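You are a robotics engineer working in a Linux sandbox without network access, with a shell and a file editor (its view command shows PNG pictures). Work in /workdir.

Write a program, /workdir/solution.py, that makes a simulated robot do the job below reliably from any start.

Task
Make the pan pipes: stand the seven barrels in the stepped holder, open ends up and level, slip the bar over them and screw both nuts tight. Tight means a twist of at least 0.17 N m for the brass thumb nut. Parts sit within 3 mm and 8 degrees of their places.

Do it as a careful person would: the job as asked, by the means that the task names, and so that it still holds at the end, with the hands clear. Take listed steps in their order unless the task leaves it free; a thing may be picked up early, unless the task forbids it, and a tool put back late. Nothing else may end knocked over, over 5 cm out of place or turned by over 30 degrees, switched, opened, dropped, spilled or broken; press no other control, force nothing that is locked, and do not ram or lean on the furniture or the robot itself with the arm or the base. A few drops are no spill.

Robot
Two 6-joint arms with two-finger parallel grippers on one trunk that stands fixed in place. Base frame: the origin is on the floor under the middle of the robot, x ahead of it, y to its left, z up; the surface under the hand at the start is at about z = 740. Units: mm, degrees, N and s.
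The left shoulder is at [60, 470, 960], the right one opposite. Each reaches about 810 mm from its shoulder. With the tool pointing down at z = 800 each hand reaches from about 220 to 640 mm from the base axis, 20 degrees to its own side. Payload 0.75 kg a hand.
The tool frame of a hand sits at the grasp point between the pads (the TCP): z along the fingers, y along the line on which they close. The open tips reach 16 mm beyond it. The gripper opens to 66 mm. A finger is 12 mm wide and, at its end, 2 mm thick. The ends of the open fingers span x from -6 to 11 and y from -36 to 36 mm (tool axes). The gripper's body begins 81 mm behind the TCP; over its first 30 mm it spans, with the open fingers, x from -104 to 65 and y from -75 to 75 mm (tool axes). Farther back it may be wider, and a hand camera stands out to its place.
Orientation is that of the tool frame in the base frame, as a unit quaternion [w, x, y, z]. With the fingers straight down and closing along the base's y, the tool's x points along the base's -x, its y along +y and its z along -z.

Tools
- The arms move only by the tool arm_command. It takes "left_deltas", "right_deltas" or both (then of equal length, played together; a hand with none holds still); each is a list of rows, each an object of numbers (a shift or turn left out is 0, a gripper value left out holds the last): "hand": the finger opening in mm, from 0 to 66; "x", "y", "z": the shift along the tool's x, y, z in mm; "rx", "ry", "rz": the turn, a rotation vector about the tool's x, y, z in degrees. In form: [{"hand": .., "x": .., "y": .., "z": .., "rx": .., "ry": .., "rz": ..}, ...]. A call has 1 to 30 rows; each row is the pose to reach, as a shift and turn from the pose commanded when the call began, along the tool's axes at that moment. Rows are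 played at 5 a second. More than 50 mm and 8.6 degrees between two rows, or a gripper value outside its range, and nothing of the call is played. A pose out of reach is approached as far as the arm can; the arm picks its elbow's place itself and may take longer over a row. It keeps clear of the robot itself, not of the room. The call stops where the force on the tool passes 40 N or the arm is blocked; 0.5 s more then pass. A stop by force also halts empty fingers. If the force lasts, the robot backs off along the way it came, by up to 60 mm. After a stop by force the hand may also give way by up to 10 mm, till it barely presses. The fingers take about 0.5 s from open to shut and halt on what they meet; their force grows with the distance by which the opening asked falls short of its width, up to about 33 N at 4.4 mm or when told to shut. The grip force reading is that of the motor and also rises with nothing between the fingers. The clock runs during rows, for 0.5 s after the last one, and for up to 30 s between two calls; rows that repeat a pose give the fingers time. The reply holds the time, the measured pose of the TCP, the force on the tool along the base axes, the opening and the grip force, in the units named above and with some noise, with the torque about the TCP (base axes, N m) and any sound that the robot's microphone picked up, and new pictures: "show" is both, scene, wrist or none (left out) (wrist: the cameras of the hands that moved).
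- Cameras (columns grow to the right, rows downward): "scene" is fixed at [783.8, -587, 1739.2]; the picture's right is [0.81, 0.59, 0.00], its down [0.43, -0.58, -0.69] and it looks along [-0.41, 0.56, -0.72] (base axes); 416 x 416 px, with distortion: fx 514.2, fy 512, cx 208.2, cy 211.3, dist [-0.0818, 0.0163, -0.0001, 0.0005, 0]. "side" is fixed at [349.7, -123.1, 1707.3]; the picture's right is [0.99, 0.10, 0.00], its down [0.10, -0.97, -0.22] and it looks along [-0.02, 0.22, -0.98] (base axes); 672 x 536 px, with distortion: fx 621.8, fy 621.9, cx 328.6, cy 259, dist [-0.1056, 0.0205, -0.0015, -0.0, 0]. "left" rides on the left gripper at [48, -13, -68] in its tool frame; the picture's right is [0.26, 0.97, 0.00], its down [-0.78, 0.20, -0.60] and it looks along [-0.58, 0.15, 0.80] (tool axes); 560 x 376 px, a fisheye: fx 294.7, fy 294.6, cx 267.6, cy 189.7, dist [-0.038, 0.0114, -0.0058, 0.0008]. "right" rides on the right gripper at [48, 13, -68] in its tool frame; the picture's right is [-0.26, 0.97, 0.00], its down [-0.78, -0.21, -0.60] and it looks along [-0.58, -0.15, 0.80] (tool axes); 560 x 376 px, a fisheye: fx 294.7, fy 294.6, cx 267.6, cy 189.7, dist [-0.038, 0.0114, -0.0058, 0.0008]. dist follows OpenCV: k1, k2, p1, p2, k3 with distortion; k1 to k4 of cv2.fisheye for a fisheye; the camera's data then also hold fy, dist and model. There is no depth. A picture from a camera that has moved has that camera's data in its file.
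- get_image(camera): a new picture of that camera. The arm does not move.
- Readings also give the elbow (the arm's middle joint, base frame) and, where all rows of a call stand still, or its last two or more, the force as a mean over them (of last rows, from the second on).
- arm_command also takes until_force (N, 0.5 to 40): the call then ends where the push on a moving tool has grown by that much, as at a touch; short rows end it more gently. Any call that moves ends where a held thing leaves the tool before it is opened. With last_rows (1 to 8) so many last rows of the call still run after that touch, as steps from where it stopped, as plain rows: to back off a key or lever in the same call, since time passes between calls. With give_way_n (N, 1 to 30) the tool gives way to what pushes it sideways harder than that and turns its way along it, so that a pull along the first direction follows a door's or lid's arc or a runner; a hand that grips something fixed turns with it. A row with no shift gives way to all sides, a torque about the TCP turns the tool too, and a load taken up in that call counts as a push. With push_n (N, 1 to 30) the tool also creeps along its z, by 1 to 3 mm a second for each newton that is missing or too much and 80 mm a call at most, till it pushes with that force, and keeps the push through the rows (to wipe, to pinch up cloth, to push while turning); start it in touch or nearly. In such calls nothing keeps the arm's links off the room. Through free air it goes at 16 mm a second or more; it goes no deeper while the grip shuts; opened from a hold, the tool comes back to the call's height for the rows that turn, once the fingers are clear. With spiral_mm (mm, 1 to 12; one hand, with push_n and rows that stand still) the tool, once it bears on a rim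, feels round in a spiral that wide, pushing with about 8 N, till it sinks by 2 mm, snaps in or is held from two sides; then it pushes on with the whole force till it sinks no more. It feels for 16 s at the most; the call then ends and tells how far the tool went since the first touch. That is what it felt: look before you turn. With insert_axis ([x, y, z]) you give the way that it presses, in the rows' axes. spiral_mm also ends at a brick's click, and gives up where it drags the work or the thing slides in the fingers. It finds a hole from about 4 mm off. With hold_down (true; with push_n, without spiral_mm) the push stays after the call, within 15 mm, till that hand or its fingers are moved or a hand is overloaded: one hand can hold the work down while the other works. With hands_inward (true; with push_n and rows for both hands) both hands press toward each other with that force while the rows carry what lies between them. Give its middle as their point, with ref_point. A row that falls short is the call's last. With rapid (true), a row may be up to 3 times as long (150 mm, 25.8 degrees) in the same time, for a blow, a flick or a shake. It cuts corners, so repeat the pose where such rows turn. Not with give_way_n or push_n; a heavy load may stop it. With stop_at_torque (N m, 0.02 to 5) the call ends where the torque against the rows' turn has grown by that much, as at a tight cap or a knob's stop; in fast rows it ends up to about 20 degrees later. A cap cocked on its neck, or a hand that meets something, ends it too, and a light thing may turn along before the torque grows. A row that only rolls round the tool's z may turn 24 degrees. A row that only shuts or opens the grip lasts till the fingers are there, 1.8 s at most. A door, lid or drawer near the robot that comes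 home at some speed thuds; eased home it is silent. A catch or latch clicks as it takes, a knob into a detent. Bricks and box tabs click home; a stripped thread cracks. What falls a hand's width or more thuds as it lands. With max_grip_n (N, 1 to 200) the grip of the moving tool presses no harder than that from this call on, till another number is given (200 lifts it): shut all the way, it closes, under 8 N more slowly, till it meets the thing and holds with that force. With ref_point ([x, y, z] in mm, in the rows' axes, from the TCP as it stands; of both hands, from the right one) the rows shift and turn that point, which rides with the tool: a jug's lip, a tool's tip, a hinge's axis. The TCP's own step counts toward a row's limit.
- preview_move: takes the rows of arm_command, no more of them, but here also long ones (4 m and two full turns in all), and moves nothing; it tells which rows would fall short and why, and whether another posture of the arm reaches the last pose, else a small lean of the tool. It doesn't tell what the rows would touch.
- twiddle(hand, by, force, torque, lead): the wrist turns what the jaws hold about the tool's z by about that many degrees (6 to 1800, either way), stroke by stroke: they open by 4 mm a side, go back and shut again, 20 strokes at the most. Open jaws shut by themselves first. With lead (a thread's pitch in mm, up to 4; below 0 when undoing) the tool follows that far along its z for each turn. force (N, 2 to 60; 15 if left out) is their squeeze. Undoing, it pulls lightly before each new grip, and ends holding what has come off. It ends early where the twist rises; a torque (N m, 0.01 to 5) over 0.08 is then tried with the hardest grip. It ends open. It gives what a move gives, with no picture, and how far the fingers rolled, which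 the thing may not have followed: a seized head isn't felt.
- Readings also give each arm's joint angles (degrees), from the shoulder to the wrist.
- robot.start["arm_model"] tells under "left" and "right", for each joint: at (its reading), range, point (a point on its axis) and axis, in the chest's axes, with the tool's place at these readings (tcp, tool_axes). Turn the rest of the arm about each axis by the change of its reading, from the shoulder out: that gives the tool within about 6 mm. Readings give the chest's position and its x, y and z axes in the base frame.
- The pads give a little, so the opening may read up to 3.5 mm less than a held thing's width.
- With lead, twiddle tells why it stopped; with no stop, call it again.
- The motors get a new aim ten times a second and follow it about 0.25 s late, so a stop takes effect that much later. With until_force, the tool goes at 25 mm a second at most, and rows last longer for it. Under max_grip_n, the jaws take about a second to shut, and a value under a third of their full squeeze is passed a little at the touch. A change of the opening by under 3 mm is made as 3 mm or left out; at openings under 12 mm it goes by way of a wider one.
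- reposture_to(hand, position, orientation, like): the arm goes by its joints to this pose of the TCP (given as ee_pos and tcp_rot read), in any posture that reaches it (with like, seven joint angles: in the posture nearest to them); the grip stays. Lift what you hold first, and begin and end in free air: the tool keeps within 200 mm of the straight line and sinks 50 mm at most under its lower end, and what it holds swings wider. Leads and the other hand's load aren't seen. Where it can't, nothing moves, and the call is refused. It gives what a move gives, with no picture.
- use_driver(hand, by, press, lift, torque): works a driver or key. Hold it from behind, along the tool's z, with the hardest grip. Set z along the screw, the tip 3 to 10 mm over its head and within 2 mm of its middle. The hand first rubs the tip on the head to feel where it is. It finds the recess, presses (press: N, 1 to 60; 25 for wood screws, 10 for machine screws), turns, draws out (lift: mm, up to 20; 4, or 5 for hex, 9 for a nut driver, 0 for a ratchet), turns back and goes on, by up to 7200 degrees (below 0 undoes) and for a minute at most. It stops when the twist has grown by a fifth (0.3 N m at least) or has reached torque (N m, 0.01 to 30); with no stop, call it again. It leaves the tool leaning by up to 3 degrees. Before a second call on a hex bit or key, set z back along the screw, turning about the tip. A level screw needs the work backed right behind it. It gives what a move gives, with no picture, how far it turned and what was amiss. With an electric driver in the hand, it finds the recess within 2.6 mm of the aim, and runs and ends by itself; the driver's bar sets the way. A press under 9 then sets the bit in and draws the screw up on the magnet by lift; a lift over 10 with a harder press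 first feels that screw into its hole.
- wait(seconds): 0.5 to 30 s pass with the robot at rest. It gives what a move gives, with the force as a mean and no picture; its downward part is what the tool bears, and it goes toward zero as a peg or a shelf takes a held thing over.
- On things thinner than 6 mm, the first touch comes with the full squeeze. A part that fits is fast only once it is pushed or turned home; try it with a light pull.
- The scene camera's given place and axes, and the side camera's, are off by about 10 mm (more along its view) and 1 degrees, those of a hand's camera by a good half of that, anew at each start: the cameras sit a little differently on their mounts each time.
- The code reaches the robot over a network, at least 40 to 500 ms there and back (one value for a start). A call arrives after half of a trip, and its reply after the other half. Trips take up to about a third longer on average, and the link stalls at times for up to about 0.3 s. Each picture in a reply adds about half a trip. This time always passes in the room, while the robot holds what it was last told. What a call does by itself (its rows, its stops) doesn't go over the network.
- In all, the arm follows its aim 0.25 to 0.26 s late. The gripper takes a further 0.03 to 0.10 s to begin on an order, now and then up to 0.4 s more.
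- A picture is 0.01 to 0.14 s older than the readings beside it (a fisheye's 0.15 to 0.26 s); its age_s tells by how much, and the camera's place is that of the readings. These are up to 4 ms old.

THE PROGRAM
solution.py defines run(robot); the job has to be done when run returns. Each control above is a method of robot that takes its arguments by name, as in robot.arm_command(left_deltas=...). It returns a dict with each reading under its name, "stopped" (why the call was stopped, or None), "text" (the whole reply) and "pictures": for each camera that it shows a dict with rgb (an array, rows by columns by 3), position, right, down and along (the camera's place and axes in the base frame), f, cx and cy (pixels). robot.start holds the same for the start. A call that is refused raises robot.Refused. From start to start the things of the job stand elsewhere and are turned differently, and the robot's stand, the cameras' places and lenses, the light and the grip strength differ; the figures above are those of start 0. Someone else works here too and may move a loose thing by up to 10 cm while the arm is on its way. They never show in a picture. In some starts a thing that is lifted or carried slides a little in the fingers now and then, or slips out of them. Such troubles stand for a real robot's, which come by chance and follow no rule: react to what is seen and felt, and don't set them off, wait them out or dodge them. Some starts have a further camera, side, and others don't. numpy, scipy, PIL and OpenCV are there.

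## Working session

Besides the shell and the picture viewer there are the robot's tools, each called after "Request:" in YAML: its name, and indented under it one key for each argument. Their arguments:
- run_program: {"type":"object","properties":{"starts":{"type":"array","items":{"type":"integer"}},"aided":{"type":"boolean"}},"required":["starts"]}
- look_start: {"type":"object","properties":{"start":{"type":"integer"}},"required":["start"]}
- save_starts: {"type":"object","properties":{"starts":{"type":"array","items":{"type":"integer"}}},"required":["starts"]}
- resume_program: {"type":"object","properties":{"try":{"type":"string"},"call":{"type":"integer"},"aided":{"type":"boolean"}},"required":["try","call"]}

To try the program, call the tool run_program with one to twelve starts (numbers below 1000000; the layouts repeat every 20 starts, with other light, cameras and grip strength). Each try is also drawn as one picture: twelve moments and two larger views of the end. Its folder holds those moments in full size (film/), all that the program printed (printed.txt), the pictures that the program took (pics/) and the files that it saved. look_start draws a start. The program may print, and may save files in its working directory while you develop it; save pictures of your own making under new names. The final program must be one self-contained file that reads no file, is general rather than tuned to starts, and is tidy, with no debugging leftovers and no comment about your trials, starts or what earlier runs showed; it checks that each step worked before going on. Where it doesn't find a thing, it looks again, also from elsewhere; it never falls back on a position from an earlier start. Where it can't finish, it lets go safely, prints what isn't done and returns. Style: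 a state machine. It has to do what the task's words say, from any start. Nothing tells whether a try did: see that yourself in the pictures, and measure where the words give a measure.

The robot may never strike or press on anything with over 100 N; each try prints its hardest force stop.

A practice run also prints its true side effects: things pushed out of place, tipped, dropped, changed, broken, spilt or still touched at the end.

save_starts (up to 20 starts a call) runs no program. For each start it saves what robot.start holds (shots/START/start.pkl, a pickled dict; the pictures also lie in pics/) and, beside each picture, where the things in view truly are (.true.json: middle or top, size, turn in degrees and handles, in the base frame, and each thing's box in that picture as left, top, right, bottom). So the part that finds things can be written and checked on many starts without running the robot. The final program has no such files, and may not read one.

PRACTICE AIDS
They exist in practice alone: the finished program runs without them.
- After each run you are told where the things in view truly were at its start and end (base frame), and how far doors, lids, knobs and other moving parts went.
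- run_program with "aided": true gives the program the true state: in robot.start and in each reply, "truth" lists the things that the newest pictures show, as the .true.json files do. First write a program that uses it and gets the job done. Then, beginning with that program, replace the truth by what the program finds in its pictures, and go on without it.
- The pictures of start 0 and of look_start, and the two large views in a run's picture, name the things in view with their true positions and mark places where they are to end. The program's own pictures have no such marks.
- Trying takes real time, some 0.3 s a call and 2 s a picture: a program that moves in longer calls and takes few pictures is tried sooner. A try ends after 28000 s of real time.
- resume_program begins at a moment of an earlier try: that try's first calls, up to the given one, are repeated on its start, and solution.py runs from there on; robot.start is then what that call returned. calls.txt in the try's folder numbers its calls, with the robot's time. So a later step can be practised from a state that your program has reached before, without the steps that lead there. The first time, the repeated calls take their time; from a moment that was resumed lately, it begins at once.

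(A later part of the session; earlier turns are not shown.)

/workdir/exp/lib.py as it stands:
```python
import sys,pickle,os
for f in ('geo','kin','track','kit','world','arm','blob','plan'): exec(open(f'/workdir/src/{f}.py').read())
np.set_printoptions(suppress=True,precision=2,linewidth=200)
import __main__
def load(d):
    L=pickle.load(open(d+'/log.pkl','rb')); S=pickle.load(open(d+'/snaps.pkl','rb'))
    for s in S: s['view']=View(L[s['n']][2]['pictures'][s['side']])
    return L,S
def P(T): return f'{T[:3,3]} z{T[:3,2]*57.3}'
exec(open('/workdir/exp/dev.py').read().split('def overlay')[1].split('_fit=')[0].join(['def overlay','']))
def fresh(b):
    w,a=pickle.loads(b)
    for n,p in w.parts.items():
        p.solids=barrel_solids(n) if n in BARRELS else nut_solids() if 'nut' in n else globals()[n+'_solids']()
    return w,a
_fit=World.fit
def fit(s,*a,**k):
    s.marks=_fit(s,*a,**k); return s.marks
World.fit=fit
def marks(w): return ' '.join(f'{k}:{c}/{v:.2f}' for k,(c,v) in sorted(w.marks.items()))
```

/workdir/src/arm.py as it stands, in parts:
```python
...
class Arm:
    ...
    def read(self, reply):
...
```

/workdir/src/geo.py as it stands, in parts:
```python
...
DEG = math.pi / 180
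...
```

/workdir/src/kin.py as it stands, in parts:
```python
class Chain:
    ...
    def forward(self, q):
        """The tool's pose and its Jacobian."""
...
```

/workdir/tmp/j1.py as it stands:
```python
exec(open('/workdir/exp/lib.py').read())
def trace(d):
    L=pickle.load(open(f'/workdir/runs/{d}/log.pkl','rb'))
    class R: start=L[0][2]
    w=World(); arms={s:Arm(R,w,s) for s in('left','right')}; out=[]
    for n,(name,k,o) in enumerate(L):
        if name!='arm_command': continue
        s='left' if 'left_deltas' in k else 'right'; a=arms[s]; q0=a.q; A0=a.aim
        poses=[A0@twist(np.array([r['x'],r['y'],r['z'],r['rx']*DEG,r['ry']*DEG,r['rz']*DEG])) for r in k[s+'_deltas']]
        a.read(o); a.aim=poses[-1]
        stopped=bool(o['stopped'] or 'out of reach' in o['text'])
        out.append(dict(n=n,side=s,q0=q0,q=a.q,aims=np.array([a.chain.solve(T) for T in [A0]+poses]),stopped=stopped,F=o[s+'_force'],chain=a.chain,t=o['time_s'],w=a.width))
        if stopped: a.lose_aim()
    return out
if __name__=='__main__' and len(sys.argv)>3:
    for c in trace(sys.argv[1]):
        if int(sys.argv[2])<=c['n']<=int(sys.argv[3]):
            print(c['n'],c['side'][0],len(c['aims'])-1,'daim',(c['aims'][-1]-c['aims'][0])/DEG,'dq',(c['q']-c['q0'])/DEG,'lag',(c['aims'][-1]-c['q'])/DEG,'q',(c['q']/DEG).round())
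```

```bash
cd /workdir && cat > tmp/j3.py <<'E'
import sys; A=sys.argv[1:]; sys.argv=sys.argv[:1]
exec(open('/workdir/tmp/j1.py').read())
L=pickle.load(open(f'/workdir/runs/{A[0]}/log.pkl','rb')); C=trace(A[0])
for c in C:
    o=L[c['n']][2]; s=c['side']; J=c['chain'].forward(c['q'])[1]
    c['tau']=J.T@np.r_[np.array(o.get(s+'_mean force',o[s+'_force']))/1000,o[s+'_moment']]; c['lag']=(c['aims'][-1]-c['q'])/DEG
for s in('left','right'):
    cs=[c for c in C if c['side']==s and c['n']>20]; X=np.array([c['tau'] for c in cs]); Y=np.array([c['lag'] for c in cs])
    for j in range(6):
        p=np.polyfit(X[:,j],Y[:,j],1); print(s,j+1,p,'res',np.std(Y[:,j]-np.polyval(p,X[:,j])).round(2),'sd',Y[:,j].std().round(2),'tau',np.percentile(X[:,j],[3,20,50,80,97]))
for c in C:
    if 46<=c['n']<=58 or 110<=c['n']<=122: print(c['n'],'dq',(c['q']-c['q0'])/DEG,'lag',c['lag'],'tau',c['tau'])
E
python3 tmp/j3.py 019_start3
```

```text
left 1 [-0.39  0.01] res 0.25 sd 0.26 tau [-0.47 -0.25 -0.03  0.16  0.41]
left 2 [-0.27 -0.44] res 0.61 sd 0.69 tau [-1.71 -1.09 -0.5   0.94  1.75]
left 3 [-0.2   0.53] res 0.45 sd 0.53 tau [-2.63 -1.14 -0.58  1.04  2.57]
left 4 [-0.19  0.28] res 0.27 sd 0.27 tau [-0.22 -0.11 -0.01  0.09  0.18]
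left 5 [ 0.01 -0.27] res 0.32 sd 0.32 tau [-2.15 -0.35 -0.12  0.55  1.97]
left 6 [-4.03  0.03] res 0.24 sd 0.31 tau [-0.09 -0.05 -0.01  0.04  0.08]
right 1 [-0.22  0.07] res 0.25 sd 0.26 tau [-0.79 -0.25  0.02  0.36  0.8 ]
right 2 [-0.23 -0.29] res 0.61 sd 0.69 tau [-4.08 -1.29 -0.69  0.63  1.7 ]
right 3 [-0.22  0.39] res 0.44 sd 0.56 tau [-2.96 -1.25 -0.66  0.99  2.69]
right 4 [-0.22  0.01] res 0.37 sd 0.37 tau [-0.28 -0.12  0.06  0.15  0.32]
right 5 [-0.04 -0.27] res 0.35 sd 0.35 tau [-2.25 -0.52 -0.11  0.74  2.07]
right 6 [-4.28 -0.02] res 0.29 sd 0.35 tau [-0.07 -0.04  0.02  0.05  0.09]
46 dq [ 18.01  13.9  -24.79 -13.4  -36.12 105.12] lag [ 0.34 -0.14  0.34  0.13 -0.81  0.29] tau [-0.07  1.16  2.76 -0.19  2.28 -0.07]
47 dq [  0.26   0.99  10.21   1.42 -11.4   -2.16] lag [ 0.14 -0.18  1.51  0.78 -0.96 -0.99] tau [-0.26 -1.49 -1.14 -0.01 -0.38  0.02]
48 dq [-0.1   2.06 -2.31 -0.22  2.56 -0.04] lag [-0.33  0.62 -1.07  0.09  0.41  0.41] tau [ 1.11  0.78  2.37  0.14  1.8  -0.04]
49 dq [-0.36  1.39 -1.79  0.24  0.72 -0.  ] lag [-0.21 -0.09  0.35  0.02 -0.57  0.05] tau [0.67 1.04 2.66 0.03 2.   0.01]
50 dq [-0.    0.08  0.46  0.08 -0.99 -0.03] lag [ 0.03 -0.33  1.19 -0.03 -0.74  0.11] tau [ 0.44 -0.19  0.05  0.12  0.18  0.01]
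51 dq [-0.02  0.12  0.74  0.29 -1.59 -0.19] lag [ 0.05  0.05  1.4  -0.11 -0.59 -0.04] tau [-0.06 -5.03 -3.89  0.29 -1.34  0.06]
52 dq [ -0.02  -0.63 -15.51  -2.02  16.08   3.91] lag [ 0.07  0.05 -0.1   0.36 -0.22  0.04] tau [ 0.36  2.34  3.37 -0.05  2.58 -0.01]
53 dq [ 0.44 -0.35  0.13 -0.58  1.42  0.26] lag [ 0.13 -1.69  1.07  0.44 -0.45 -0.49] tau [-0.96 -0.76 -2.62 -0.14 -2.63 -0.  ]
54 dq [ -0.    -0.43  12.49   1.21 -12.5   -2.75] lag [-0.22  0.23  0.86  0.59 -0.42 -0.67] tau [-0.18 -1.27 -1.17  0.01 -0.52  0.04]
55 dq [-0.3   0.18  3.    0.65 -3.08 -1.31] lag [-0.29  0.2   0.74  0.51 -0.61 -0.23] tau [ 0.97 -0.55  0.11  0.23  0.36  0.03]
56 dq [ 0.02  0.65  0.04 -0.03 -0.42  0.11] lag [ 0.31  0.03  0.67  0.27 -0.75  0.29] tau [-0.42 -0.37  0.67 -0.17  0.77 -0.09]
57 dq [ 0.15  0.45 -0.15 -0.04 -0.04  0.19] lag [ 0.29  0.05  0.45  0.25 -0.82  0.24] tau [ 0.5   0.35  2.12 -0.04  1.78 -0.06]
58 dq [ 0.02  0.69  0.52  0.32 -1.79  0.03] lag [ 0.28 -0.04  0.99  0.17 -0.67 -0.18] tau [-0.33 -0.33  0.23 -0.1   0.33 -0.01]
110 dq [ 21.37  28.99 -46.9    0.03  17.92  51.66] lag [ 0.34 -0.44  1.1   0.19 -0.92  0.56] tau [-0.2   1.16  2.71 -0.08  2.15 -0.04]
111 dq [  0.31  -0.82  11.71  -0.08 -11.26   0.58] lag [ 0.2  -0.92  0.05  0.46  0.07  0.02] tau [-0.04 -0.46 -2.35 -0.01 -1.9   0.01]
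112 dq [-0.25  0.03 -0.32  0.3  -0.61 -1.46] lag [-0.46  0.03  0.51  0.69 -0.52 -0.38] tau [0.2  0.18 1.23 0.04 1.06 0.03]
113 dq [-0.05  0.54  0.92  0.01 -1.98 -0.01] lag [-0.22 -0.14  1.17  0.68 -0.5  -0.17] tau [ 0.22 -0.83 -0.73  0.04 -0.22  0.01]
114 dq [ 0.03 -0.02  2.26  0.03 -1.67  0.12] lag [ 0.15 -0.64  1.2   0.64 -0.6   0.12] tau [ 0.38 -0.84 -1.38  0.09 -0.8  -0.02]
115 dq [ 0.04 -0.03  1.35 -0.03 -1.76  0.12] lag [ 0.11 -0.    0.93  0.67 -0.52 -0.  ] tau [-0.42 -0.91 -0.75 -0.21 -0.17 -0.04]
116 dq [  0.02  -2.72 -11.7    0.16  13.86  -0.2 ] lag [ 0.12 -1.15 -0.46  0.53 -0.04 -0.06] tau [ 0.04  1.61  0.84  0.03 -0.1   0.02]
117 dq [-0.02  2.35 -3.43  0.15  2.55  0.38] lag [-0.11 -0.18  0.64  0.33 -0.69  0.41] tau [-0.06  0.58  2.37  0.06  2.1  -0.08]
118 dq [-0.01  0.22  9.22 -0.17 -9.72  0.33] lag [-0.31 -0.43  1.59  0.33 -0.66  0.06] tau [ 0.15 -1.01 -0.73  0.1  -0.13 -0.04]
119 dq [-0.12  0.28  1.95 -0.06 -1.82 -0.17] lag [-0.37 -0.09  1.02  0.36 -0.36 -0.49] tau [ 0.08 -1.04 -0.92  0.09 -0.27  0.05]
120 dq [-0.02  0.36  0.25 -0.03 -0.38 -0.  ] lag [ 0.06  0.02  0.46  0.4  -0.14 -0.08] tau [ 0.02 -0.19  0.49  0.04  0.55 -0.09]
121 dq [ 0.04  0.63 -0.09 -0.03 -0.06  0.16] lag [ 0.21 -0.01  0.07  0.44 -0.19 -0.05] tau [-0.39  0.72  2.31 -0.12  1.8  -0.05]
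122 dq [ 0.01  0.22 -0.03  0.03 -0.92  0.1 ] lag [ 0.19  0.16  0.95  0.41 -0.52 -0.14] tau [ 0.13 -3.61 -2.46  0.03 -0.3  -0.06]
```

```bash
cd /workdir && ls && wc -l src/*.py exp/*.py && cat mk.sh && cat src/geo.py src/kin.py
```

```text
dump.py
exp
mk.sh
old
pics
runs
shots
solution.py
src
start0
tmp
up.py
v
   136 src/arm.py
   114 src/blob.py
   128 src/geo.py
   396 src/job.py
    46 src/kin.py
    97 src/kit.py
   255 src/plan.py
   201 src/track.py
   148 src/world.py
    15 exp/a1.py
    25 exp/a2.py
    19 exp/a3.py
     5 exp/a4.py
    12 exp/a5.py
    16 exp/a6.py
    16 exp/ba0.py
    24 exp/ba1.py
    18 exp/balib.py
    35 exp/base.py
    42 exp/bf.py
    46 exp/bf2.py
    96 exp/dev.py
    19 exp/e1.py
    28 exp/e2.py
    18 exp/e3.py
    27 exp/e4.py
    20 exp/e5.py
    20 exp/e6.py
    12 exp/e7.py
    34 exp/g0.py
    10 exp/k0.py
    15 exp/k1.py
    20 exp/lib.py
    66 exp/model.py
    11 exp/replay.py
    24 exp/setup.py
    51 exp/t1.py
    28 exp/t2.py
    51 exp/t3.py
    42 exp/t4.py
    32 exp/t5.py
    23 exp/t6.py
     8 exp/tb.py
  2449 total
#!/bin/bash
# mk.sh final | mk.sh [extra files] (dev build)
cd /workdir; S="src/geo.py src/kin.py src/track.py src/kit.py src/world.py src/blob.py src/arm.py src/plan.py src/job.py"
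if [ "$1" = final ]; then cat $S > solution.py; else cat $S exp/dev.py "$@" > solution.py; fi
python3 -c "exec(open('solution.py').read())"
import collections
import itertools
import math

import cv2
import numpy as np
from scipy.spatial.transform import Rotation

DEG = math.pi / 180
UP = np.array([0, 0, 1.0])


# ---------------------------------------------------------------- geometry

def unit(v):
    v = np.asarray(v, float)
    return v / np.maximum(np.linalg.norm(v, axis=-1, keepdims=True), 1e-12)


def rot(vector):
    return Rotation.from_rotvec(vector).as_matrix()


def rotvec(matrix):
    return Rotation.from_matrix(matrix).as_rotvec()


def frame(turn=None, place=(0, 0, 0)):
    pose = np.eye(4)
    pose[:3, 3] = place
    if turn is not None:
        pose[:3, :3] = turn
    return pose


def shifted(x=0.0, y=0.0, z=0.0):
    return frame(None, (x, y, z))


def yawed(angle, place=(0, 0, 0)):
    return frame(rot([0, 0, angle]), place)


def squared_up(axes, place):
    u, _, vt = np.linalg.svd(np.array(axes, float).T)
    return frame(u @ vt, place)


def inv(pose):
    return frame(pose[:3, :3].T, -pose[:3, :3].T @ pose[:3, 3])


def apply(pose, points):
    return np.asarray(points, float) @ pose[:3, :3].T + pose[:3, 3]


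def twist(step):
    return frame(rot(step[3:]), step[:3])


def adjoint(pose):
    turn = pose[:3, :3]
    return np.block([[turn, np.cross(pose[:3, 3], turn.T).T], [0 * turn, turn]])


def difference(a, b):
    """Shift and turn that lead from pose a to pose b, in the axes that both are given in."""
    return np.r_[b[:3, 3] - a[:3, 3], rotvec(b[:3, :3] @ a[:3, :3].T)]


def line(a, b, pace, turn=3 * DEG):
    """Evenly spaced poses from a (left out) to b."""
    way = difference(a, b)
    count = max(1, math.ceil(np.linalg.norm(way[:3]) / pace), math.ceil(np.linalg.norm(way[3:]) / turn))
    return [frame(rot(way[3:] * k / count) @ a[:3, :3], a[:3, 3] + way[:3] * k / count) for k in range(1, count + 1)]


def angle_between(a, b):
    return math.acos(np.clip(unit(a) @ unit(b), -1, 1))


def tilt_of(pose):
    return math.acos(np.clip(pose[2, 2], -1, 1))


class View:
    """One picture with its lens."""

    def __init__(self, picture):
        self.rgb = np.asarray(picture['rgb'], np.float32)
        self.focus = np.array([picture['f'], picture.get('fy', picture['f'])])
        self.centre = np.array([picture['cx'], picture['cy']])
        self.k = np.array(picture.get('dist', [0] * 5), float)
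        self.fisheye = picture.get('model') == 'fisheye'
        self.given = squared_up([picture['right'], picture['down'], picture['along']], picture['position'])

    def bend(self, s):
        return 1 + s * (self.k[0] + s * (self.k[1] + s * (self.k[2] + s * self.k[3])))

    def project(self, p):
        if self.fisheye:
            r = np.maximum(np.hypot(p[..., 0], p[..., 1]), 1e-9)
            angle = np.arctan2(r, p[..., 2])
            return p[..., :2] * (angle * self.bend(angle ** 2) / r)[..., None] * self.focus + self.centre
        k, x, y = self.k, p[..., 0] / p[..., 2], p[..., 1] / p[..., 2]
        s = x * x + y * y
        g = 1 + s * (k[0] + s * (k[1] + s * k[4]))
        bent = [x * g + 2 * k[2] * x * y + k[3] * (s + 2 * x * x), y * g + k[2] * (s + 2 * y * y) + 2 * k[3] * x * y]
        return np.stack(bent, -1) * self.focus + self.centre

    def rays(self, pixels):
        q = (np.asarray(pixels, float) - self.centre) / self.focus
        if self.fisheye:
            angle = r = np.maximum(np.linalg.norm(q, axis=-1), 1e-9)
            for _ in range(6):
                angle = r / self.bend(angle ** 2)
            return np.concatenate([q * (np.sin(angle) / r)[..., None], np.cos(angle)[..., None]], -1)
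        p = np.concatenate([q, np.ones(q.shape[:-1] + (1,))], -1)
        for _ in range(6):
            p[..., :2] += q - (self.project(p) - self.centre) / self.focus
        return unit(p)

    def sees(self, p):
        pixels, size = self.project(p), np.array(self.rgb.shape[1::-1])
        inside = (pixels > 5).all(-1) & (pixels < size - 6).all(-1)
        return inside & (p[..., 2] > 5) & (unit(p)[..., 2] > (.56 if self.fisheye else .7))


class Chain:
    """Kinematics of one arm in the base frame."""

    def __init__(self, model, chest):
        self.used = [i for i, axis in enumerate(model['axis']) if np.linalg.norm(axis) > .5]
        self.zero = np.radians(model['at'])[self.used]
        self.limits = np.radians(model['range'])[self.used]
        self.axes = unit(np.array(model['axis'])[self.used])
        self.points = np.array(model['point'])[self.used] + chest
        self.tool = squared_up(model['tool_axes'], np.array(model['tcp']) + chest)
        self.shoulder, self.wrist = self.points[1], apply(inv(self.tool), self.points[4])
        upper = self.points[2] - self.shoulder
        self.upper, self.fore = np.linalg.norm(upper), np.linalg.norm(self.points[4] - self.points[2])
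        self.crook = math.atan2(upper @ np.cross(self.axes[1], UP), upper[2]) - self.zero[1]

    def forward(self, q):
        """The tool's pose and its Jacobian."""
        turn, place, axes, points = np.eye(3), np.zeros(3), [], []
        for step, axis, point in zip(rot(self.axes * (q - self.zero)[:, None]), self.axes, self.points):
            axes.append(turn @ axis)
            points.append(turn @ point + place)
            turn = turn @ step
            place = points[-1] - turn @ point
        pose = frame(turn, place) @ self.tool
        return pose, np.vstack([np.cross(axes, pose[:3, 3] - points).T, np.transpose(axes)])

    def backward(self, goals):
        """Joint angles for many tool poses, elbow up. The arm is straight for those that are too far."""
        way = goals[:, :3, :3] @ self.wrist + goals[:, :3, 3] - self.shoulder
        a, b, c = self.upper, self.fore, np.linalg.norm(way, axis=1)
        swing = np.arctan2(way[:, 1], way[:, 0])
        lift = np.arccos(way[:, 2] / c) - np.arccos(np.clip((a * a + c * c - b * b) / (2 * a * c), -1, 1))
        bend = np.arccos(np.clip((c * c - a * a - b * b) / (2 * a * b), -1, 1))
        m = Rotation.from_euler('ZY', np.c_[swing, lift + bend]).inv().as_matrix() @ goals[:, :3, :3]
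        sign = np.sign(self.axes[0, 2])
        return np.c_[sign * swing, lift - self.crook, bend + self.crook, sign * np.arctan2(m[:, 1, 2], m[:, 0, 2]),
                     np.arccos(np.clip(m[:, 2, 2], -1, 1)), sign * np.arctan2(m[:, 2, 1], -m[:, 2, 0])]

    def solve(self, goal):
        q = self.backward(goal[None])[0]
        for _ in range(2):
            pose, jacobian = self.forward(q)
            q = q + np.clip(np.linalg.lstsq(jacobian, difference(pose, goal), rcond=None)[0], -.02, .02)
        return q
```

```bash
cd /workdir && cat src/arm.py && cat src/kit.py
```

```text
# ---------------------------------------------------------------- one arm

PLAY = np.array([.28, .8, .48, .12, .17, .38]) * DEG


class Trouble(Exception):
    """A step did not work out."""


class Stopped(Trouble):
    """The robot ended a move early."""


class Arm:
    """Moves the true tool frame through poses in the board's frame, making up for joint offsets and friction."""

    def __init__(self, robot, world, side):
        self.robot, self.world, self.side = robot, world, side
        self.chain = Chain(robot.start['arm_model'][side], np.array(robot.start['chest position']))
        self.low, self.high = (self.chain.limits + [8 * DEG, -8 * DEG]).T
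        self.low[2:5] = self.chain.crook + 21 * DEG, -120 * DEG, 20 * DEG
        self.high[2:4] = 145 * DEG, 120 * DEG
        self.read(robot.start)
        self.lose_aim()
        self.q_seen = self.q
        self.bias = world.add(np.zeros(6), np.array([1.5, 1.5, 2, 3, 3, 3]) * DEG)
        self.slack = world.add(np.eye(4), spread(0, 0))
        self.mount = world.add(inv(self.aim) @ self.view.given, spread((5, 5, 10), .5))

    def read(self, reply):
        w, x, y, z = reply[self.side + '_tcp_rot']
        told = frame(Rotation.from_quat([x, y, z, w]).as_matrix(), reply[self.side + '_ee_pos'])
        q = np.radians(reply[self.side + '_joint angles'])[self.chain.used]
        pose, jacobian = self.chain.forward(q)
        weighted = jacobian.T / spread(.1, .04) ** 2
        self.q = q + np.linalg.solve(weighted @ jacobian + np.eye(6) / (.04 * DEG) ** 2, weighted @ difference(pose, told))
        self.width = reply[self.side + '_grip_width']
        if self.side in reply['pictures']:
            self.view = View(reply['pictures'][self.side])

    def lose_aim(self):
        self.sag, self.heading = np.zeros(6), np.zeros(6)
        self.aim = self.chain.forward(self.q)[0]

    def tool(self, q=None):
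        pose = self.chain.forward((self.q if q is None else q) + self.bias.pose)[0]
        return inv(self.world.site.pose) @ pose @ self.slack.pose

    def camera(self):
        return self.tool() @ self.mount.pose

    def joints(self, pose):
        """Joint readings at which the tool truly has this pose."""
        return self.chain.solve(self.world.site.pose @ pose @ inv(self.slack.pose)) - self.bias.pose

    def postures(self, poses):
        """The same, roughly, for many poses."""
        return self.chain.backward(self.world.site.pose @ poses) - self.bias.pose

    def room(self, q):
        """Degrees left to the nearest end of a joint's comfortable range."""
        return np.minimum(q - self.low, self.high - q).min(-1) / DEG

    def allows(self, q):
        return self.room(q) > -7

    def strain(self, poses, give=0):
        """How awkward each of many poses is; inf where it is out of reach."""
        room = self.room(self.postures(poses))
        return np.where(room > -give, np.maximum(1 - room / 15, 0) ** 2, np.inf)

    def command(self, poses, hand=None, look=False, **options):
        """Pass through these commanded poses, in as many calls as that takes."""
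        steps = [step for a, b in zip([self.aim] + poses, poses) for step in line(a, b, 48, 8.4 * DEG)]
        while steps:
            start, rows, step = inv(self.aim), [], np.zeros(6)
            while steps and len(rows) < 30 and np.linalg.norm(step[3:]) < 169 * DEG:
                self.aim = steps.pop(0)
                step = difference(np.eye(4), start @ self.aim)
                rows.append(dict(zip(('x', 'y', 'z', 'rx', 'ry', 'rz'), np.r_[step[:3], step[3:] / DEG].tolist())))
                if hand is not None:
                    rows[-1]['hand'] = float(hand)
            reply = self.robot.arm_command(**{self.side + '_deltas': rows}, **options,
                                           show='wrist' if look and not steps else 'none')
            self.read(reply)
            if reply['stopped'] or 'out of reach' in reply['text']:
                self.lose_aim()
                raise Stopped(reply['stopped'] or f'the {self.side} arm fell short')

    def play(self, path, hold=0, learn=True, **options):
        """Follow joint readings. Each aim leads by the friction that the joint has to overcome."""
        aims, start = [], self.q
        for last, q in zip([start] + path, path):
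            self.heading = np.clip(self.heading + (q - last) / (.12 * DEG), -1, 1)
            aims.append(q + self.sag + PLAY * self.heading)
        self.command([self.chain.forward(aim)[0] for aim in aims + aims[-1:] * hold], **options)
        if learn:
            lag = aims[-1] - self.q
            sliding = (abs(self.heading) == 1) & (abs(self.q - start) > .3 * DEG)
            self.sag = np.where(sliding, lag - PLAY * self.heading, np.clip(self.sag, lag - PLAY, lag + PLAY))
            self.heading = np.clip((lag - self.sag) / PLAY, -1, 1)

    def follow(self, poses, **options):
        path = [self.joints(pose) for pose in poses]
        if not self.allows(np.array(path)).all():
            raise Trouble(f'the {self.side} arm does not reach')
        self.play(path, **options)

    def slide(self, pose, pace=8.0, **options):
        """Go straight to a pose, by so many mm a row."""
        self.follow(line(self.tool(), pose, pace), **options)

    def sweep(self, goal):
        """The joints' shortest way to these readings, easing in and out."""
        way = difference(self.tool(), self.tool(goal))
        count = 2 + math.ceil(max(np.linalg.norm(way[:3]) / 20, np.linalg.norm(way[3:]) / (4.5 * DEG),
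                                  abs(goal - self.q).sum() / (9 * DEG)))
        return [self.q + (goal - self.q) * (1 - math.cos(k * math.pi / count)) / 2 for k in range(1, count + 1)]

    def still(self, rows=1, **options):
        self.command([self.aim] * rows, **options)

    def ease(self, shift, pace=1.0, hold=0, **options):
        """Shift slowly with the commanded orientation untouched, which is the steadiest way to move."""
        jacobian = self.chain.forward(self.q)[1]
        shift = self.world.site.pose[:3, :3] @ shift
        swing = np.linalg.solve(jacobian, np.r_[shift, 0, 0, 0])[0]
        heading = np.clip(self.heading[0] + swing / (.05 * DEG), -1, 1)
        shift = shift + jacobian[:3, 0] * PLAY[0] * (heading - self.heading[0])
        poses = line(self.aim, shifted(*shift) @ self.aim, pace)
        self.command(poses + poses[-1:] * hold, **options)
        lag = self.chain.solve(self.aim)[0] - self.q[0]
        self.sag[0] = np.clip(self.sag[0], lag - PLAY[0], lag + PLAY[0])
        self.heading[0] = (lag - self.sag[0]) / PLAY[0]


TABLE_Z = 740.0
BOARD_TOP, BOARD_HALF = 11.0, (110, 260)
BARRELS = {'pink': (58.3, 60, -220), 'purple': (65.4, 0, 190), 'blue': (73.4, -60, 130), 'green': (82.4, 60, 220),
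           'yellow': (87.3, 60, -160), 'orange': (98.0, 0, -190), 'red': (110.0, 60, 160)}
BARREL_RADIUS, SOCKET_TOP = 6.0, 29.0
HOLDER_AT, BAR_AT = (45, 0, 0), (-50, -20, 19)
HOLE_PITCH, STEP_PLUS_LENGTH, POST_TOP, STUD_TOP, STUD_Y = 17.0, 155.7, 102.0, 122.0, 88.0
HOLE_DEPTH, NUTS = 26.7, {'left nut': STUD_Y, 'right nut': -STUD_Y}
BAR_THICK, NUT_HEIGHT, NUT_COLLAR, NUT_RADIUS = 8.0, 14.0, 4.0, 11.85


def hole_mouth(name):
    return np.array([0, (list(BARRELS).index(name) - 3) * HOLE_PITCH, STEP_PLUS_LENGTH - BARRELS[name][0]])


def board_solids():
    (x, y), top = BOARD_HALF, BOARD_TOP
    solids = [box('board', (-x, x), (-y, y), (top - .5, top)),
              box('table', (.1 - x, x - .1), (.1 - y, y - .1), (0, top - .5), False),
              box('label', (-105.3, -90.9), (-55, 55), (top, top + .2)),
              box('block', (19.6, 70.4), (-11.8, 11.8), (top, 36))]
    for s in (-1, 1):
        solids += [box('block', (19.6, 70.4), (s * 70.7, s * 112.4), (top, 36)),
                   box('block', (-69.8, -30.2), (s * 70 - 23.7, s * 70 - 16.3), (top, 19))]
    return solids + [box('block', (x - 13.4, x + 13.4), (y - 13.4, y + 13.4), (top, SOCKET_TOP))
                     for _, x, y in BARRELS.values()]


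def holder_solids():
    solids = []
    for s in (-1, 1):
        solids += [box('ply', (-13, 13), (s * 59.6, s * 99.9), (BOARD_TOP, POST_TOP)),
                   cylinder('steel', 0, s * STUD_Y, (POST_TOP, STUD_TOP), 3, False)]
    for name in BARRELS:
        _, y, z = hole_mouth(name)
        solids += [box('ply', (-13, 13), (y - HOLE_PITCH / 2, y + HOLE_PITCH / 2), (BOARD_TOP, z)), opening(0, y, z, 6.2)]
    return solids


def bar_solids():
    solids = []
    for s in (-1, 1):
        solids += [box('bar', (-13.8, 13.8), (s * 60.2, s * 99.8), (0, BAR_THICK)),
                   box('bar', (s * 7.5, s * 13.8), (-60.2, 60.2), (0, BAR_THICK)),
                   opening(0, s * STUD_Y, BAR_THICK, 3.6)]
    return solids


def barrel_solids(name):
    length = BARRELS[name][0]
    return [cylinder(name, 0, 0, (0, length), BARREL_RADIUS - .1), opening(0, 0, length, 4.7, False)]


def nut_solids():
    """The flanks mirror their surroundings, so only the top face and its hole are traced."""
    return [cylinder('brass', 0, 0, (NUT_HEIGHT - .1, NUT_HEIGHT), NUT_RADIUS), opening(0, 0, NUT_HEIGHT, 3.3),
            cylinder('steel', 0, 0, (NUT_COLLAR, NUT_HEIGHT - .1), NUT_RADIUS - .1, False),
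            cylinder('steel', 0, 0, (0, NUT_COLLAR), 6.5, False), opening(0, 0, 0, 3.3, False)]


def finger_solids(width):
    """The fingertips, and unpainted blocks that hide what lies behind the knuckles."""
    rings = {15.4: ((-1.4, -.06), (8.6, -.06), (8.6, 1.55), (-1.4, 1.55)),
             -25: ((-16, 4.07), (10.8, 4.07), (16.2, 20.5), (-16, 20.5))}
    solids = []
    for s in (-1, 1):
        solids += [Solid('finger', [(x, s * (width / 2 + y), z) for z, ring in rings.items() for x, y in ring]),
                   box('steel', (-30, 22), (s * (width / 2 + 16), s * (width / 2 + 50)), (-22, -75), False),
                   box('steel', (-30, 12), (s * (width / 2 + 3), s * (width / 2 + 24)), (-23, -75), False)]
    return solids


def board_guesses(view):
    """The two likeliest poses of the board in the base frame, from its blue outline in one picture."""
    cell, centre, half = 8.0, np.array([420.0, 50.0]), 75
    grid = np.stack(np.meshgrid(*[np.arange(-half, half + 1) * cell] * 2), -1)
    shade = cv2.GaussianBlur(np.log(view.rgb + 8), (0, 0), 1)
    blue = shade[..., 2] - shade[..., 0]
    x, y = np.meshgrid(np.arange(-18, 19) * cell, np.arange(-37, 38) * cell)
    outside = np.maximum(abs(x) - BOARD_HALF[0], abs(y) - BOARD_HALF[1])
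    inner, outer = (outside < -6) & (outside > -30), (outside > 6) & (outside < 30)
    pattern = (inner / inner.sum() - outer / outer.sum()).astype(np.float32)
    best = (-np.inf,)
    for angle in np.radians(np.arange(-90, 90, 3)):
        plane = yawed(angle, [*centre, TABLE_Z + BOARD_TOP])
        points = apply(inv(view.given) @ plane, np.dstack([grid, 0 * grid[..., 0]]))
        seen = view.sees(points)
        values = sample(blue, view.project(points))
        if seen.sum() < 200:
            continue
        flat = np.clip(values - np.percentile(values[seen], 15) - .3, -.25, .25) * seen
        _, score, _, (i, j) = cv2.minMaxLoc(cv2.matchTemplate(flat.astype(np.float32), pattern, cv2.TM_CCORR))
        if score > best[0]:
            best = (score, plane @ frame(None, [*grid[j + 37, i + 18], -BOARD_TOP]))
    return [best[1], best[1] @ yawed(math.pi)] if len(best) > 1 else []
```

```bash
cd /workdir && cat src/job.py
```

```text
# ---------------------------------------------------------------- moving about and looking

class Crew:
    """Both arms. One works while the other waits beside its shoulder."""

    def __init__(self, robot):
        self.robot, self.world = robot, World()
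        self.arms = [Arm(robot, self.world, side) for side in ('left', 'right')]
        self.arm, self.name = None, None
        self.confirmed, self.refuted = set(), set()

    @property
    def part(self):
        return self.world.parts[self.name]

    @property
    def piece(self):
        return PIECES[self.name]

    def holding(self):
        return self.name is not None and self.part.arm is not None

    def scenery(self):
        return [(part.pose, part.solids) for name, part in self.world.parts.items()
                if part.known and not part.arm and name != self.name]

    def raised(self, tool):
        """This pose, lifted till the hand and its load clear everything."""
        lowest = apply(tool, hand_outline(self.arm.width)[0])[:, 2].min()
        if self.holding():
            lowest = min(lowest, self.piece.bottom(tool @ self.part.pose))
        return shifted(z=max(SAFE_Z - lowest, 0)) @ tool

    def rise(self):
        arm, tool = self.arm, self.arm.tool()
        if self.raised(tool)[2, 3] > tool[2, 3] + 4:
            path = list(itertools.takewhile(arm.allows, map(arm.joints, line(tool, self.raised(tool), 14))))
            if path:
                arm.play(path)

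    def swing(self, tool, **options):
        self.rise()
        arm, path = self.arm, []
        for q in arm.sweep(arm.joints(tool)):
            higher = arm.joints(self.raised(arm.tool(q)))
            path.append(higher if arm.allows(higher) else q)
        arm.play(path, **options)

    def park(self):
        if self.arm:
            self.swing(inv(self.world.site.pose) @ hand_pose(self.arm.chain.shoulder + (300, 0, 100), 0))
        self.arm = None

    def travel(self, arm, tool, hand=None):
        """Go over everything to a pose and look from there."""
        if arm is not self.arm:
            self.park()
            self.arm = arm
        above = self.raised(tool)
        if above[2, 3] < tool[2, 3] + 1:
            self.swing(above, hand=hand, hold=2, look=True)
        else:
            self.swing(above, hand=hand)
            arm.slide(tool, 12, hold=2, look=True)

    def observe(self, rounds=3):
        """Learn from the working hand's newest picture."""
        known = ['fingers'] + [name for name, part in self.world.parts.items() if part.known]
        self.confirmed, self.refuted = self.world.observe(self.arm, self.arm.view, known, rounds)

    def go_and_see(self, target, avoid=(), arms=None, floor=SAFE_Z, hand=50):
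        """Take a picture of a point. Returns the direction of the view, or None if no hand can show it."""
        arm, tool = viewpoint(Terrain(self.world), arms or self.arms, target, self.scenery(), avoid, floor)
        if arm:
            self.travel(arm, tool, hand)
            return unit(target - arm.camera()[:3, 3])

    def sight(self):
        names, parts, _ = self.world.scene(self.arm)
        others = [part for name, part in zip(names, parts) if name != self.name]
        return Sight(self.arm.view, self.arm.camera(), others, self.piece)

    def recheck(self, moves, pivot):
        """Fit the part at work to its colour in the newest picture. Returns its best pose, the gain, and the match."""
        pose = self.world.pose_of(self.name)
        patch = self.sight().patch(apply(pose, self.piece.middle))
        before = patch.score(pose)[0]
        pose = climb(lambda trial: patch.score(trial)[0], pose, pivot, moves, 4)[1]
        evidence, cover = patch.score(pose)
        return pose, (evidence - before) / (cover + 1e-6), evidence / (cover + 1e-6)

    def lose(self, why):
        self.world.put(self.part, self.world.pose_of(self.name), spread(0, 0))
        self.part.known = False
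        raise Trouble(why)

    def check_grip(self):
        if self.arm.width < self.piece.width - 5:
            self.lose('it slipped out')

    def check_load(self):
        """Learn from the newest picture with a part in the hand, where it may have slid."""
        arm, part, before = self.arm, self.part, self.part.pose
        self.check_grip()
        self.observe()
        axes = arm.tool()[:3, :3].T
        moves = np.array([[*axes[0], 0, 0, 0], [*axes[2], 0, 0, 0], [0, 0, 0, *axes[1] / self.piece.radius]])
        pose, gain, match = self.recheck(moves, apply(inv(part.pose), PAD))
        if gain > .06 and match > .4:
            self.world.put(part, inv(arm.tool()) @ pose, spread((1.5, .2, 1.5), (.5, 3, .5)), arm, shifted(*PAD))
            self.observe(4)
        if np.linalg.norm(apply(part.pose @ inv(before), PAD) - PAD) > 4 or angle_between(part.pose[:3, 2], before[:3, 2]) > 6 * DEG:
            raise Trouble('it slid in the fingers')

    def check_place(self, seated=False):
        """Learn from the newest picture, which has to show the part at work where it is thought to rest."""
        self.observe()
        moves = np.diag([1, 1, 1, 0, 0, 1 / self.piece.radius])[[2] if seated else [0, 1, 5]]
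        pose, gain, match = self.recheck(moves, self.piece.middle)
        if self.name not in self.confirmed and match < .45:
            self.lose('it is not where it should be')
        if self.name not in self.confirmed or (gain > .06 and match > .45):
            self.world.put(self.part, pose, spread(1, 1))

    def examine(self, spot):
        """Look at a spot from three sides and work out how the part at work rests there. False if it is not there."""
        directions, sights, eyes, points = [], [], [self.arm.camera()[:3, 3]], [spot]
        for _ in range(3):
            directions.append(self.go_and_see(spot, directions))
            if directions[-1] is None:
                return False
            self.observe()
            sights.append(self.sight())
            eye = sights[-1].camera[:3, 3]
            near = [point for point in sights[-1].spots() if angle_between(point - eye, spot - eye) < .2]
            if near:
                eyes.append(eye)
                points.append(min(near, key=lambda point: angle_between(point - eye, spot - eye)))
                spot = meeting_point(eyes, points)
        berths = [self.seat()] + [home[0] for home in self.piece.homes]
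        pose, match = resting_pose(sights, spot, Terrain(self.world), berths)
        if match > .45:
            self.world.put(self.part, pose, spread(1, 1))
        return self.part.known

    def seat(self, name=None):
        return self.world.pose_of('holder') @ PIECES[name or self.name].seat


# ---------------------------------------------------------------- the job

TIGHT = .17
OFFSETS = [(0, 0, 0), (0, 0, 0)] + [(1.5 * math.cos(a), 1.5 * math.sin(a), 0) for a in np.radians([0, 180, 90, 270])]


class Job(Crew):
    """The state machine: each state is a method that returns the next one."""

    def __init__(self, robot):
        super().__init__(robot)
        self.troubles, self.tight, self.inspections = collections.Counter(), set(), 0
        self.picks, self.berth, self.way = collections.Counter(), None, None

    def run(self):
        state = self.survey
        while state:
            try:
                state = state()
            except (Trouble, self.robot.Refused) as trouble:
                print(f'{self.name or "the kit"}: {trouble}')
                self.troubles[self.name] += 1
                if state == self.give_up:
                    break
                state = self.recover if self.troubles[self.name] < 8 else self.give_up
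        left = [name for name in PIECES if not self.done(name)]
        print('Not done: ' + ', '.join(left) if left else 'The pan pipes are made.')

    def in_place(self, name):
        part, seat = self.world.parts[name], self.seat(name)
        way = part.pose[:3, 3] - seat[:3, 3]
        sunk = -8 if name in NUTS else -2.5
        return (part.known and not part.arm and np.hypot(*way[:2]) < 3 and sunk < way[2] < 2.5
                and tilt_of(part.pose) < 8 * DEG)

    def done(self, name):
        return self.in_place(name) and (name not in NUTS or name in self.tight)

    def survey(self):
        """Find the board, and learn how each arm and its camera truly stand."""
        world, shifts, turns = self.world, np.arange(-12, 12.1, 1.5), np.arange(-8, 8.1) * DEG
        for arm in self.arms:
            self.arm = arm
            world.snap(arm, arm.view, ['fingers'], grid(shifts, shifts, np.arange(-21, 22, 3), [0], [0], [0]))
            world.observe(arm, arm.view, ['fingers'], 4)
            self.park()
        guesses = board_guesses(View(self.robot.get_image(camera='scene')['pictures']['scene']))
        if not guesses:
            raise Trouble('the board is not in sight')
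        guesses.sort(key=lambda pose: -pose[0, 0])
        world.put(world.site, guesses[0], spread((30, 30, 8), (.2, .2, 3)))
        for arm in reversed(self.arms):
            toward = 70 * unit(apply(inv(world.site.pose), arm.chain.shoulder) * (0, 1, 0)) + 20 * UP
            sights = [self.go_and_see(toward, arms=[arm], floor=230, hand=30)]
            world.snap(arm, arm.view, ['board', 'holder', 'bar'], grid([0], [0], [0], turns, turns, turns[::2]))
            self.observe(6)
            for hand in (10, 40):
                sights.append(self.go_and_see(1.5 * toward, sights, [arm], SAFE_Z + 20, hand))
                self.observe(4)
            if not {'board', 'holder'} <= self.confirmed:
                raise Trouble('the board is not where it seemed')
        return self.choose

    def choose(self):
        for self.name in PIECES:
            if not self.part.known:
                return self.search
            if not self.in_place(self.name):
                return self.pick
            if not self.done(self.name):
                return self.screw
        self.name = None
        return self.inspect

    def search(self):
        """Look over the table for the part, beginning where it was last."""
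        last = apply(self.part.pose, self.piece.middle)
        ground = grid(range(-400, 401, 40), range(-560, 561, 40), [0]) + 20 * (self.troubles[self.name] % 2)
        ground[:, 2] = Terrain(self.world).under(ground) + 5
        places = apply(self.world.site.pose, ground)
        near = np.min([np.linalg.norm(places - arm.chain.shoulder, axis=1) for arm in self.arms], 0) < 760
        ground = ground[near & (places[:, 0] > 220)]
        unseen, tried = ground[np.argsort(np.linalg.norm(ground - last, axis=1))], []
        while len(unseen):
            target, unseen = unseen[0], unseen[1:]
            if self.go_and_see(target, floor=SAFE_Z + 30, hand=66) is None:
                continue
            self.observe()
            sight = self.sight()
            unseen = unseen[~sight.shows(unseen)]
            for spot in sorted(sight.spots(), key=lambda spot: np.linalg.norm(spot - last)):
                if np.linalg.norm(ground - spot, axis=1).min() < 50 and all(np.linalg.norm(spot - t) > 25 for t in tried):
                    tried.append(spot)
                    if self.examine(spot):
                        return self.choose
        raise Trouble('it is nowhere to be seen')

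    def pick(self):
        world, part, piece = self.world, self.part, self.piece
        self.picks[self.name] += 1
        if self.picks[self.name] > 12:
            return self.give_up
        start = along_axis(part.pose[:3, 2], part.pose[:3, 3]) if piece.symmetric and tilt_of(part.pose) > .1 else part.pose
        arm, grip, _, _ = route(Terrain(world, self.name), self.arms, piece, self.seat(), start)
        grip = inv(part.pose) @ start @ grip
        above = apply(part.pose, piece.corners)[:, 2].max() + 15 - apply(part.pose @ grip, PAD)[2]
        self.travel(arm, shifted(z=above) @ part.pose @ grip, piece.opening)
        self.check_place()
        arm.slide(shifted(z=12) @ part.pose @ grip, 4)
        for up in (5, 0):
            arm.ease((part.pose @ grip)[:3, 3] + up * UP - arm.tool()[:3, 3], 2)
        arm.still(3, hand=0)
        if abs(arm.width + 1 - piece.width) > 3:
            self.lose('the fingers missed it')
        world.put(part, piece.pinched(inv(arm.tool()) @ part.pose), spread((.4, .15, .4), (.3, 1, .3)), arm, shifted(*PAD))
        self.tight.discard(self.name)
        arm.slide(shifted(z=25) @ arm.tool(), 4)
        return self.carry

    def target(self):
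        return self.seat() if self.berth.final else self.berth.pose

    def over_target(self, up):
        """The tool pose that holds the part this high over the place where it is to end."""
        drop = self.way[2, 3] if self.berth.lead_in else 0
        return shifted(z=up - drop) @ self.target() @ self.way @ inv(self.part.pose)

    def carry(self, onward=True):
        self.check_grip()
        _, _, self.berth, self.way = route(Terrain(self.world, give=1.5), self.arms, self.piece, self.seat(),
                                           self.part.pose, self.arm, onward)
        self.travel(self.arm, self.over_target(self.berth.lead_in + 25))
        self.check_load()
        return self.insert if self.berth.lead_in else self.lay

    def lay(self):
        arm = self.arm
        arm.slide(self.over_target(7), 3)
        for up in (3, -.5):
            arm.ease(self.over_target(up)[:3, 3] - arm.tool()[:3, 3])
        self.let_go(self.target())
        self.part.known = False
        return self.choose

    def insert(self):
        """Line the part up and lower it by stages; the soft arm stays behind where it catches."""
        arm, lead_in, drop = self.arm, self.berth.lead_in, self.way[2, 3]

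        def gap():
            return self.world.pose_of(self.name)[:3, 3] - self.target()[:3, 3]

        arm.slide(self.over_target(lead_in + 12), 2, hold=1, look=True)
        self.check_load()
        for up in (7, 2):
            arm.ease(OFFSETS[self.troubles[self.name] % len(OFFSETS)] + (lead_in + up) * UP - gap())
        way = gap()[2] - (drop or -2)
        stages = max(1, round(way / 9))
        for stage in range(1, stages + 1):
            arm.ease(-way / stages * UP, hold=stage == stages, look=stage == stages)
            if gap()[2] > drop + way * (1 - stage / stages) + 3.5:
                raise Trouble('it caught on the rim')
        self.check_load()
        if np.hypot(*gap()[:2]) > 3 or gap()[2] > drop + 3.5:
            raise Trouble('it did not go in')
        self.let_go(self.target())
        self.check_place(seated=True)
        return self.choose

    def let_go(self, pose):
        self.arm.still(3, hand=self.piece.parted)
        self.world.put(self.part, pose, spread((.4, .4, 1), .5))
        self.arm.slide(shifted(z=35) @ self.arm.tool(), 4, hold=1, look=True)

    def screw(self):
        """Run the nut down stroke by stroke till the twist rises, then turn it on till the pads slip."""
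        piece, y = self.piece, NUTS[self.name]

        def place(up):
            return apply(self.world.pose_of('holder'), (0, y, POST_TOP + BAR_THICK + up))

        arm, tilt, azimuths = longest_stroke(Terrain(self.world, self.name), self.arms, piece, place(0))
        height = np.clip(self.part.pose[2, 3] - place(0)[2], 0, 6)
        self.travel(arm, turning_pose(place(height + 24), azimuths[0], tilt), piece.parted)
        turned, firm = 0, False
        while turned < 9 * 2 * math.pi:
            self.world.put(self.part, frame(None, place(height)), spread((.2, .2, 1), .2))
            self.check_place(seated=True)
            seated = self.part.pose[2, 3] - place(0)[2] < 2
            arm.slide(turning_pose(place(height + 6), azimuths[0], tilt), 4)
            arm.ease(turning_pose(place(height), azimuths[0], tilt)[:3, 3] - arm.tool()[:3, 3], 2)
            arm.still(3, hand=0)
            if abs(arm.width + 1 - piece.width) > 3:
                self.lose('the fingers missed it')
            last = firm and seated
            stroke = azimuths[1:19] if last else azimuths[1:]
            start = arm.tool()
            try:
                arm.follow([turning_pose(place(height), azimuth, tilt) for azimuth in stroke[::-2][::-1]], learn=False,
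                           **{} if last else {'stop_at_torque': TIGHT})
                firm = False
            except Stopped as stop:
                firm = 'torque' in str(stop)
                if not firm:
                    raise
            angle = (math.atan2(start[1, 1], start[0, 1]) - math.atan2(*arm.tool()[1::-1, 1]) + .1) % (2 * math.pi) - .1
            turned, height = turned + max(angle, .5), max(height - angle / (2 * math.pi), 0)
            arm.still(3, hand=piece.parted)
            arm.slide(shifted(z=24) @ arm.tool(), 5)
            if last:
                self.tight.add(self.name)
                return self.choose
            back = [azimuth for azimuth in azimuths[::2][::-1] if azimuth > azimuths[0] - angle] or [azimuths[0]]
            arm.follow([turning_pose(place(height + 24), azimuth, tilt) for azimuth in back], hold=2, look=True)
        self.lose('it does not tighten')

    def inspect(self):
        """Look the finished pipes over from two sides."""
        directions, seen = [], set()
        for _ in range(2):
            directions.append(self.go_and_see(apply(self.world.pose_of('holder'), (0, 0, STUD_TOP)), directions, floor=SAFE_Z + 30))
            self.observe()
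            seen |= self.confirmed
        self.inspections += 1
        for name in set(PIECES) - seen:
            self.world.parts[name].known = False
        return self.leave if seen >= set(PIECES) or self.inspections > 1 else self.choose

    def recover(self):
        if self.name is None:
            return self.survey
        if self.holding():
            return self.carry
        if self.arm:
            self.arm.still(2, hand=max(self.arm.width, self.piece.parted))
        return self.choose

    def give_up(self):
        if self.holding():
            self.carry(onward=False)()
        return self.leave

    def leave(self):
        self.park()


def run(robot):
    Job(robot).run()
```

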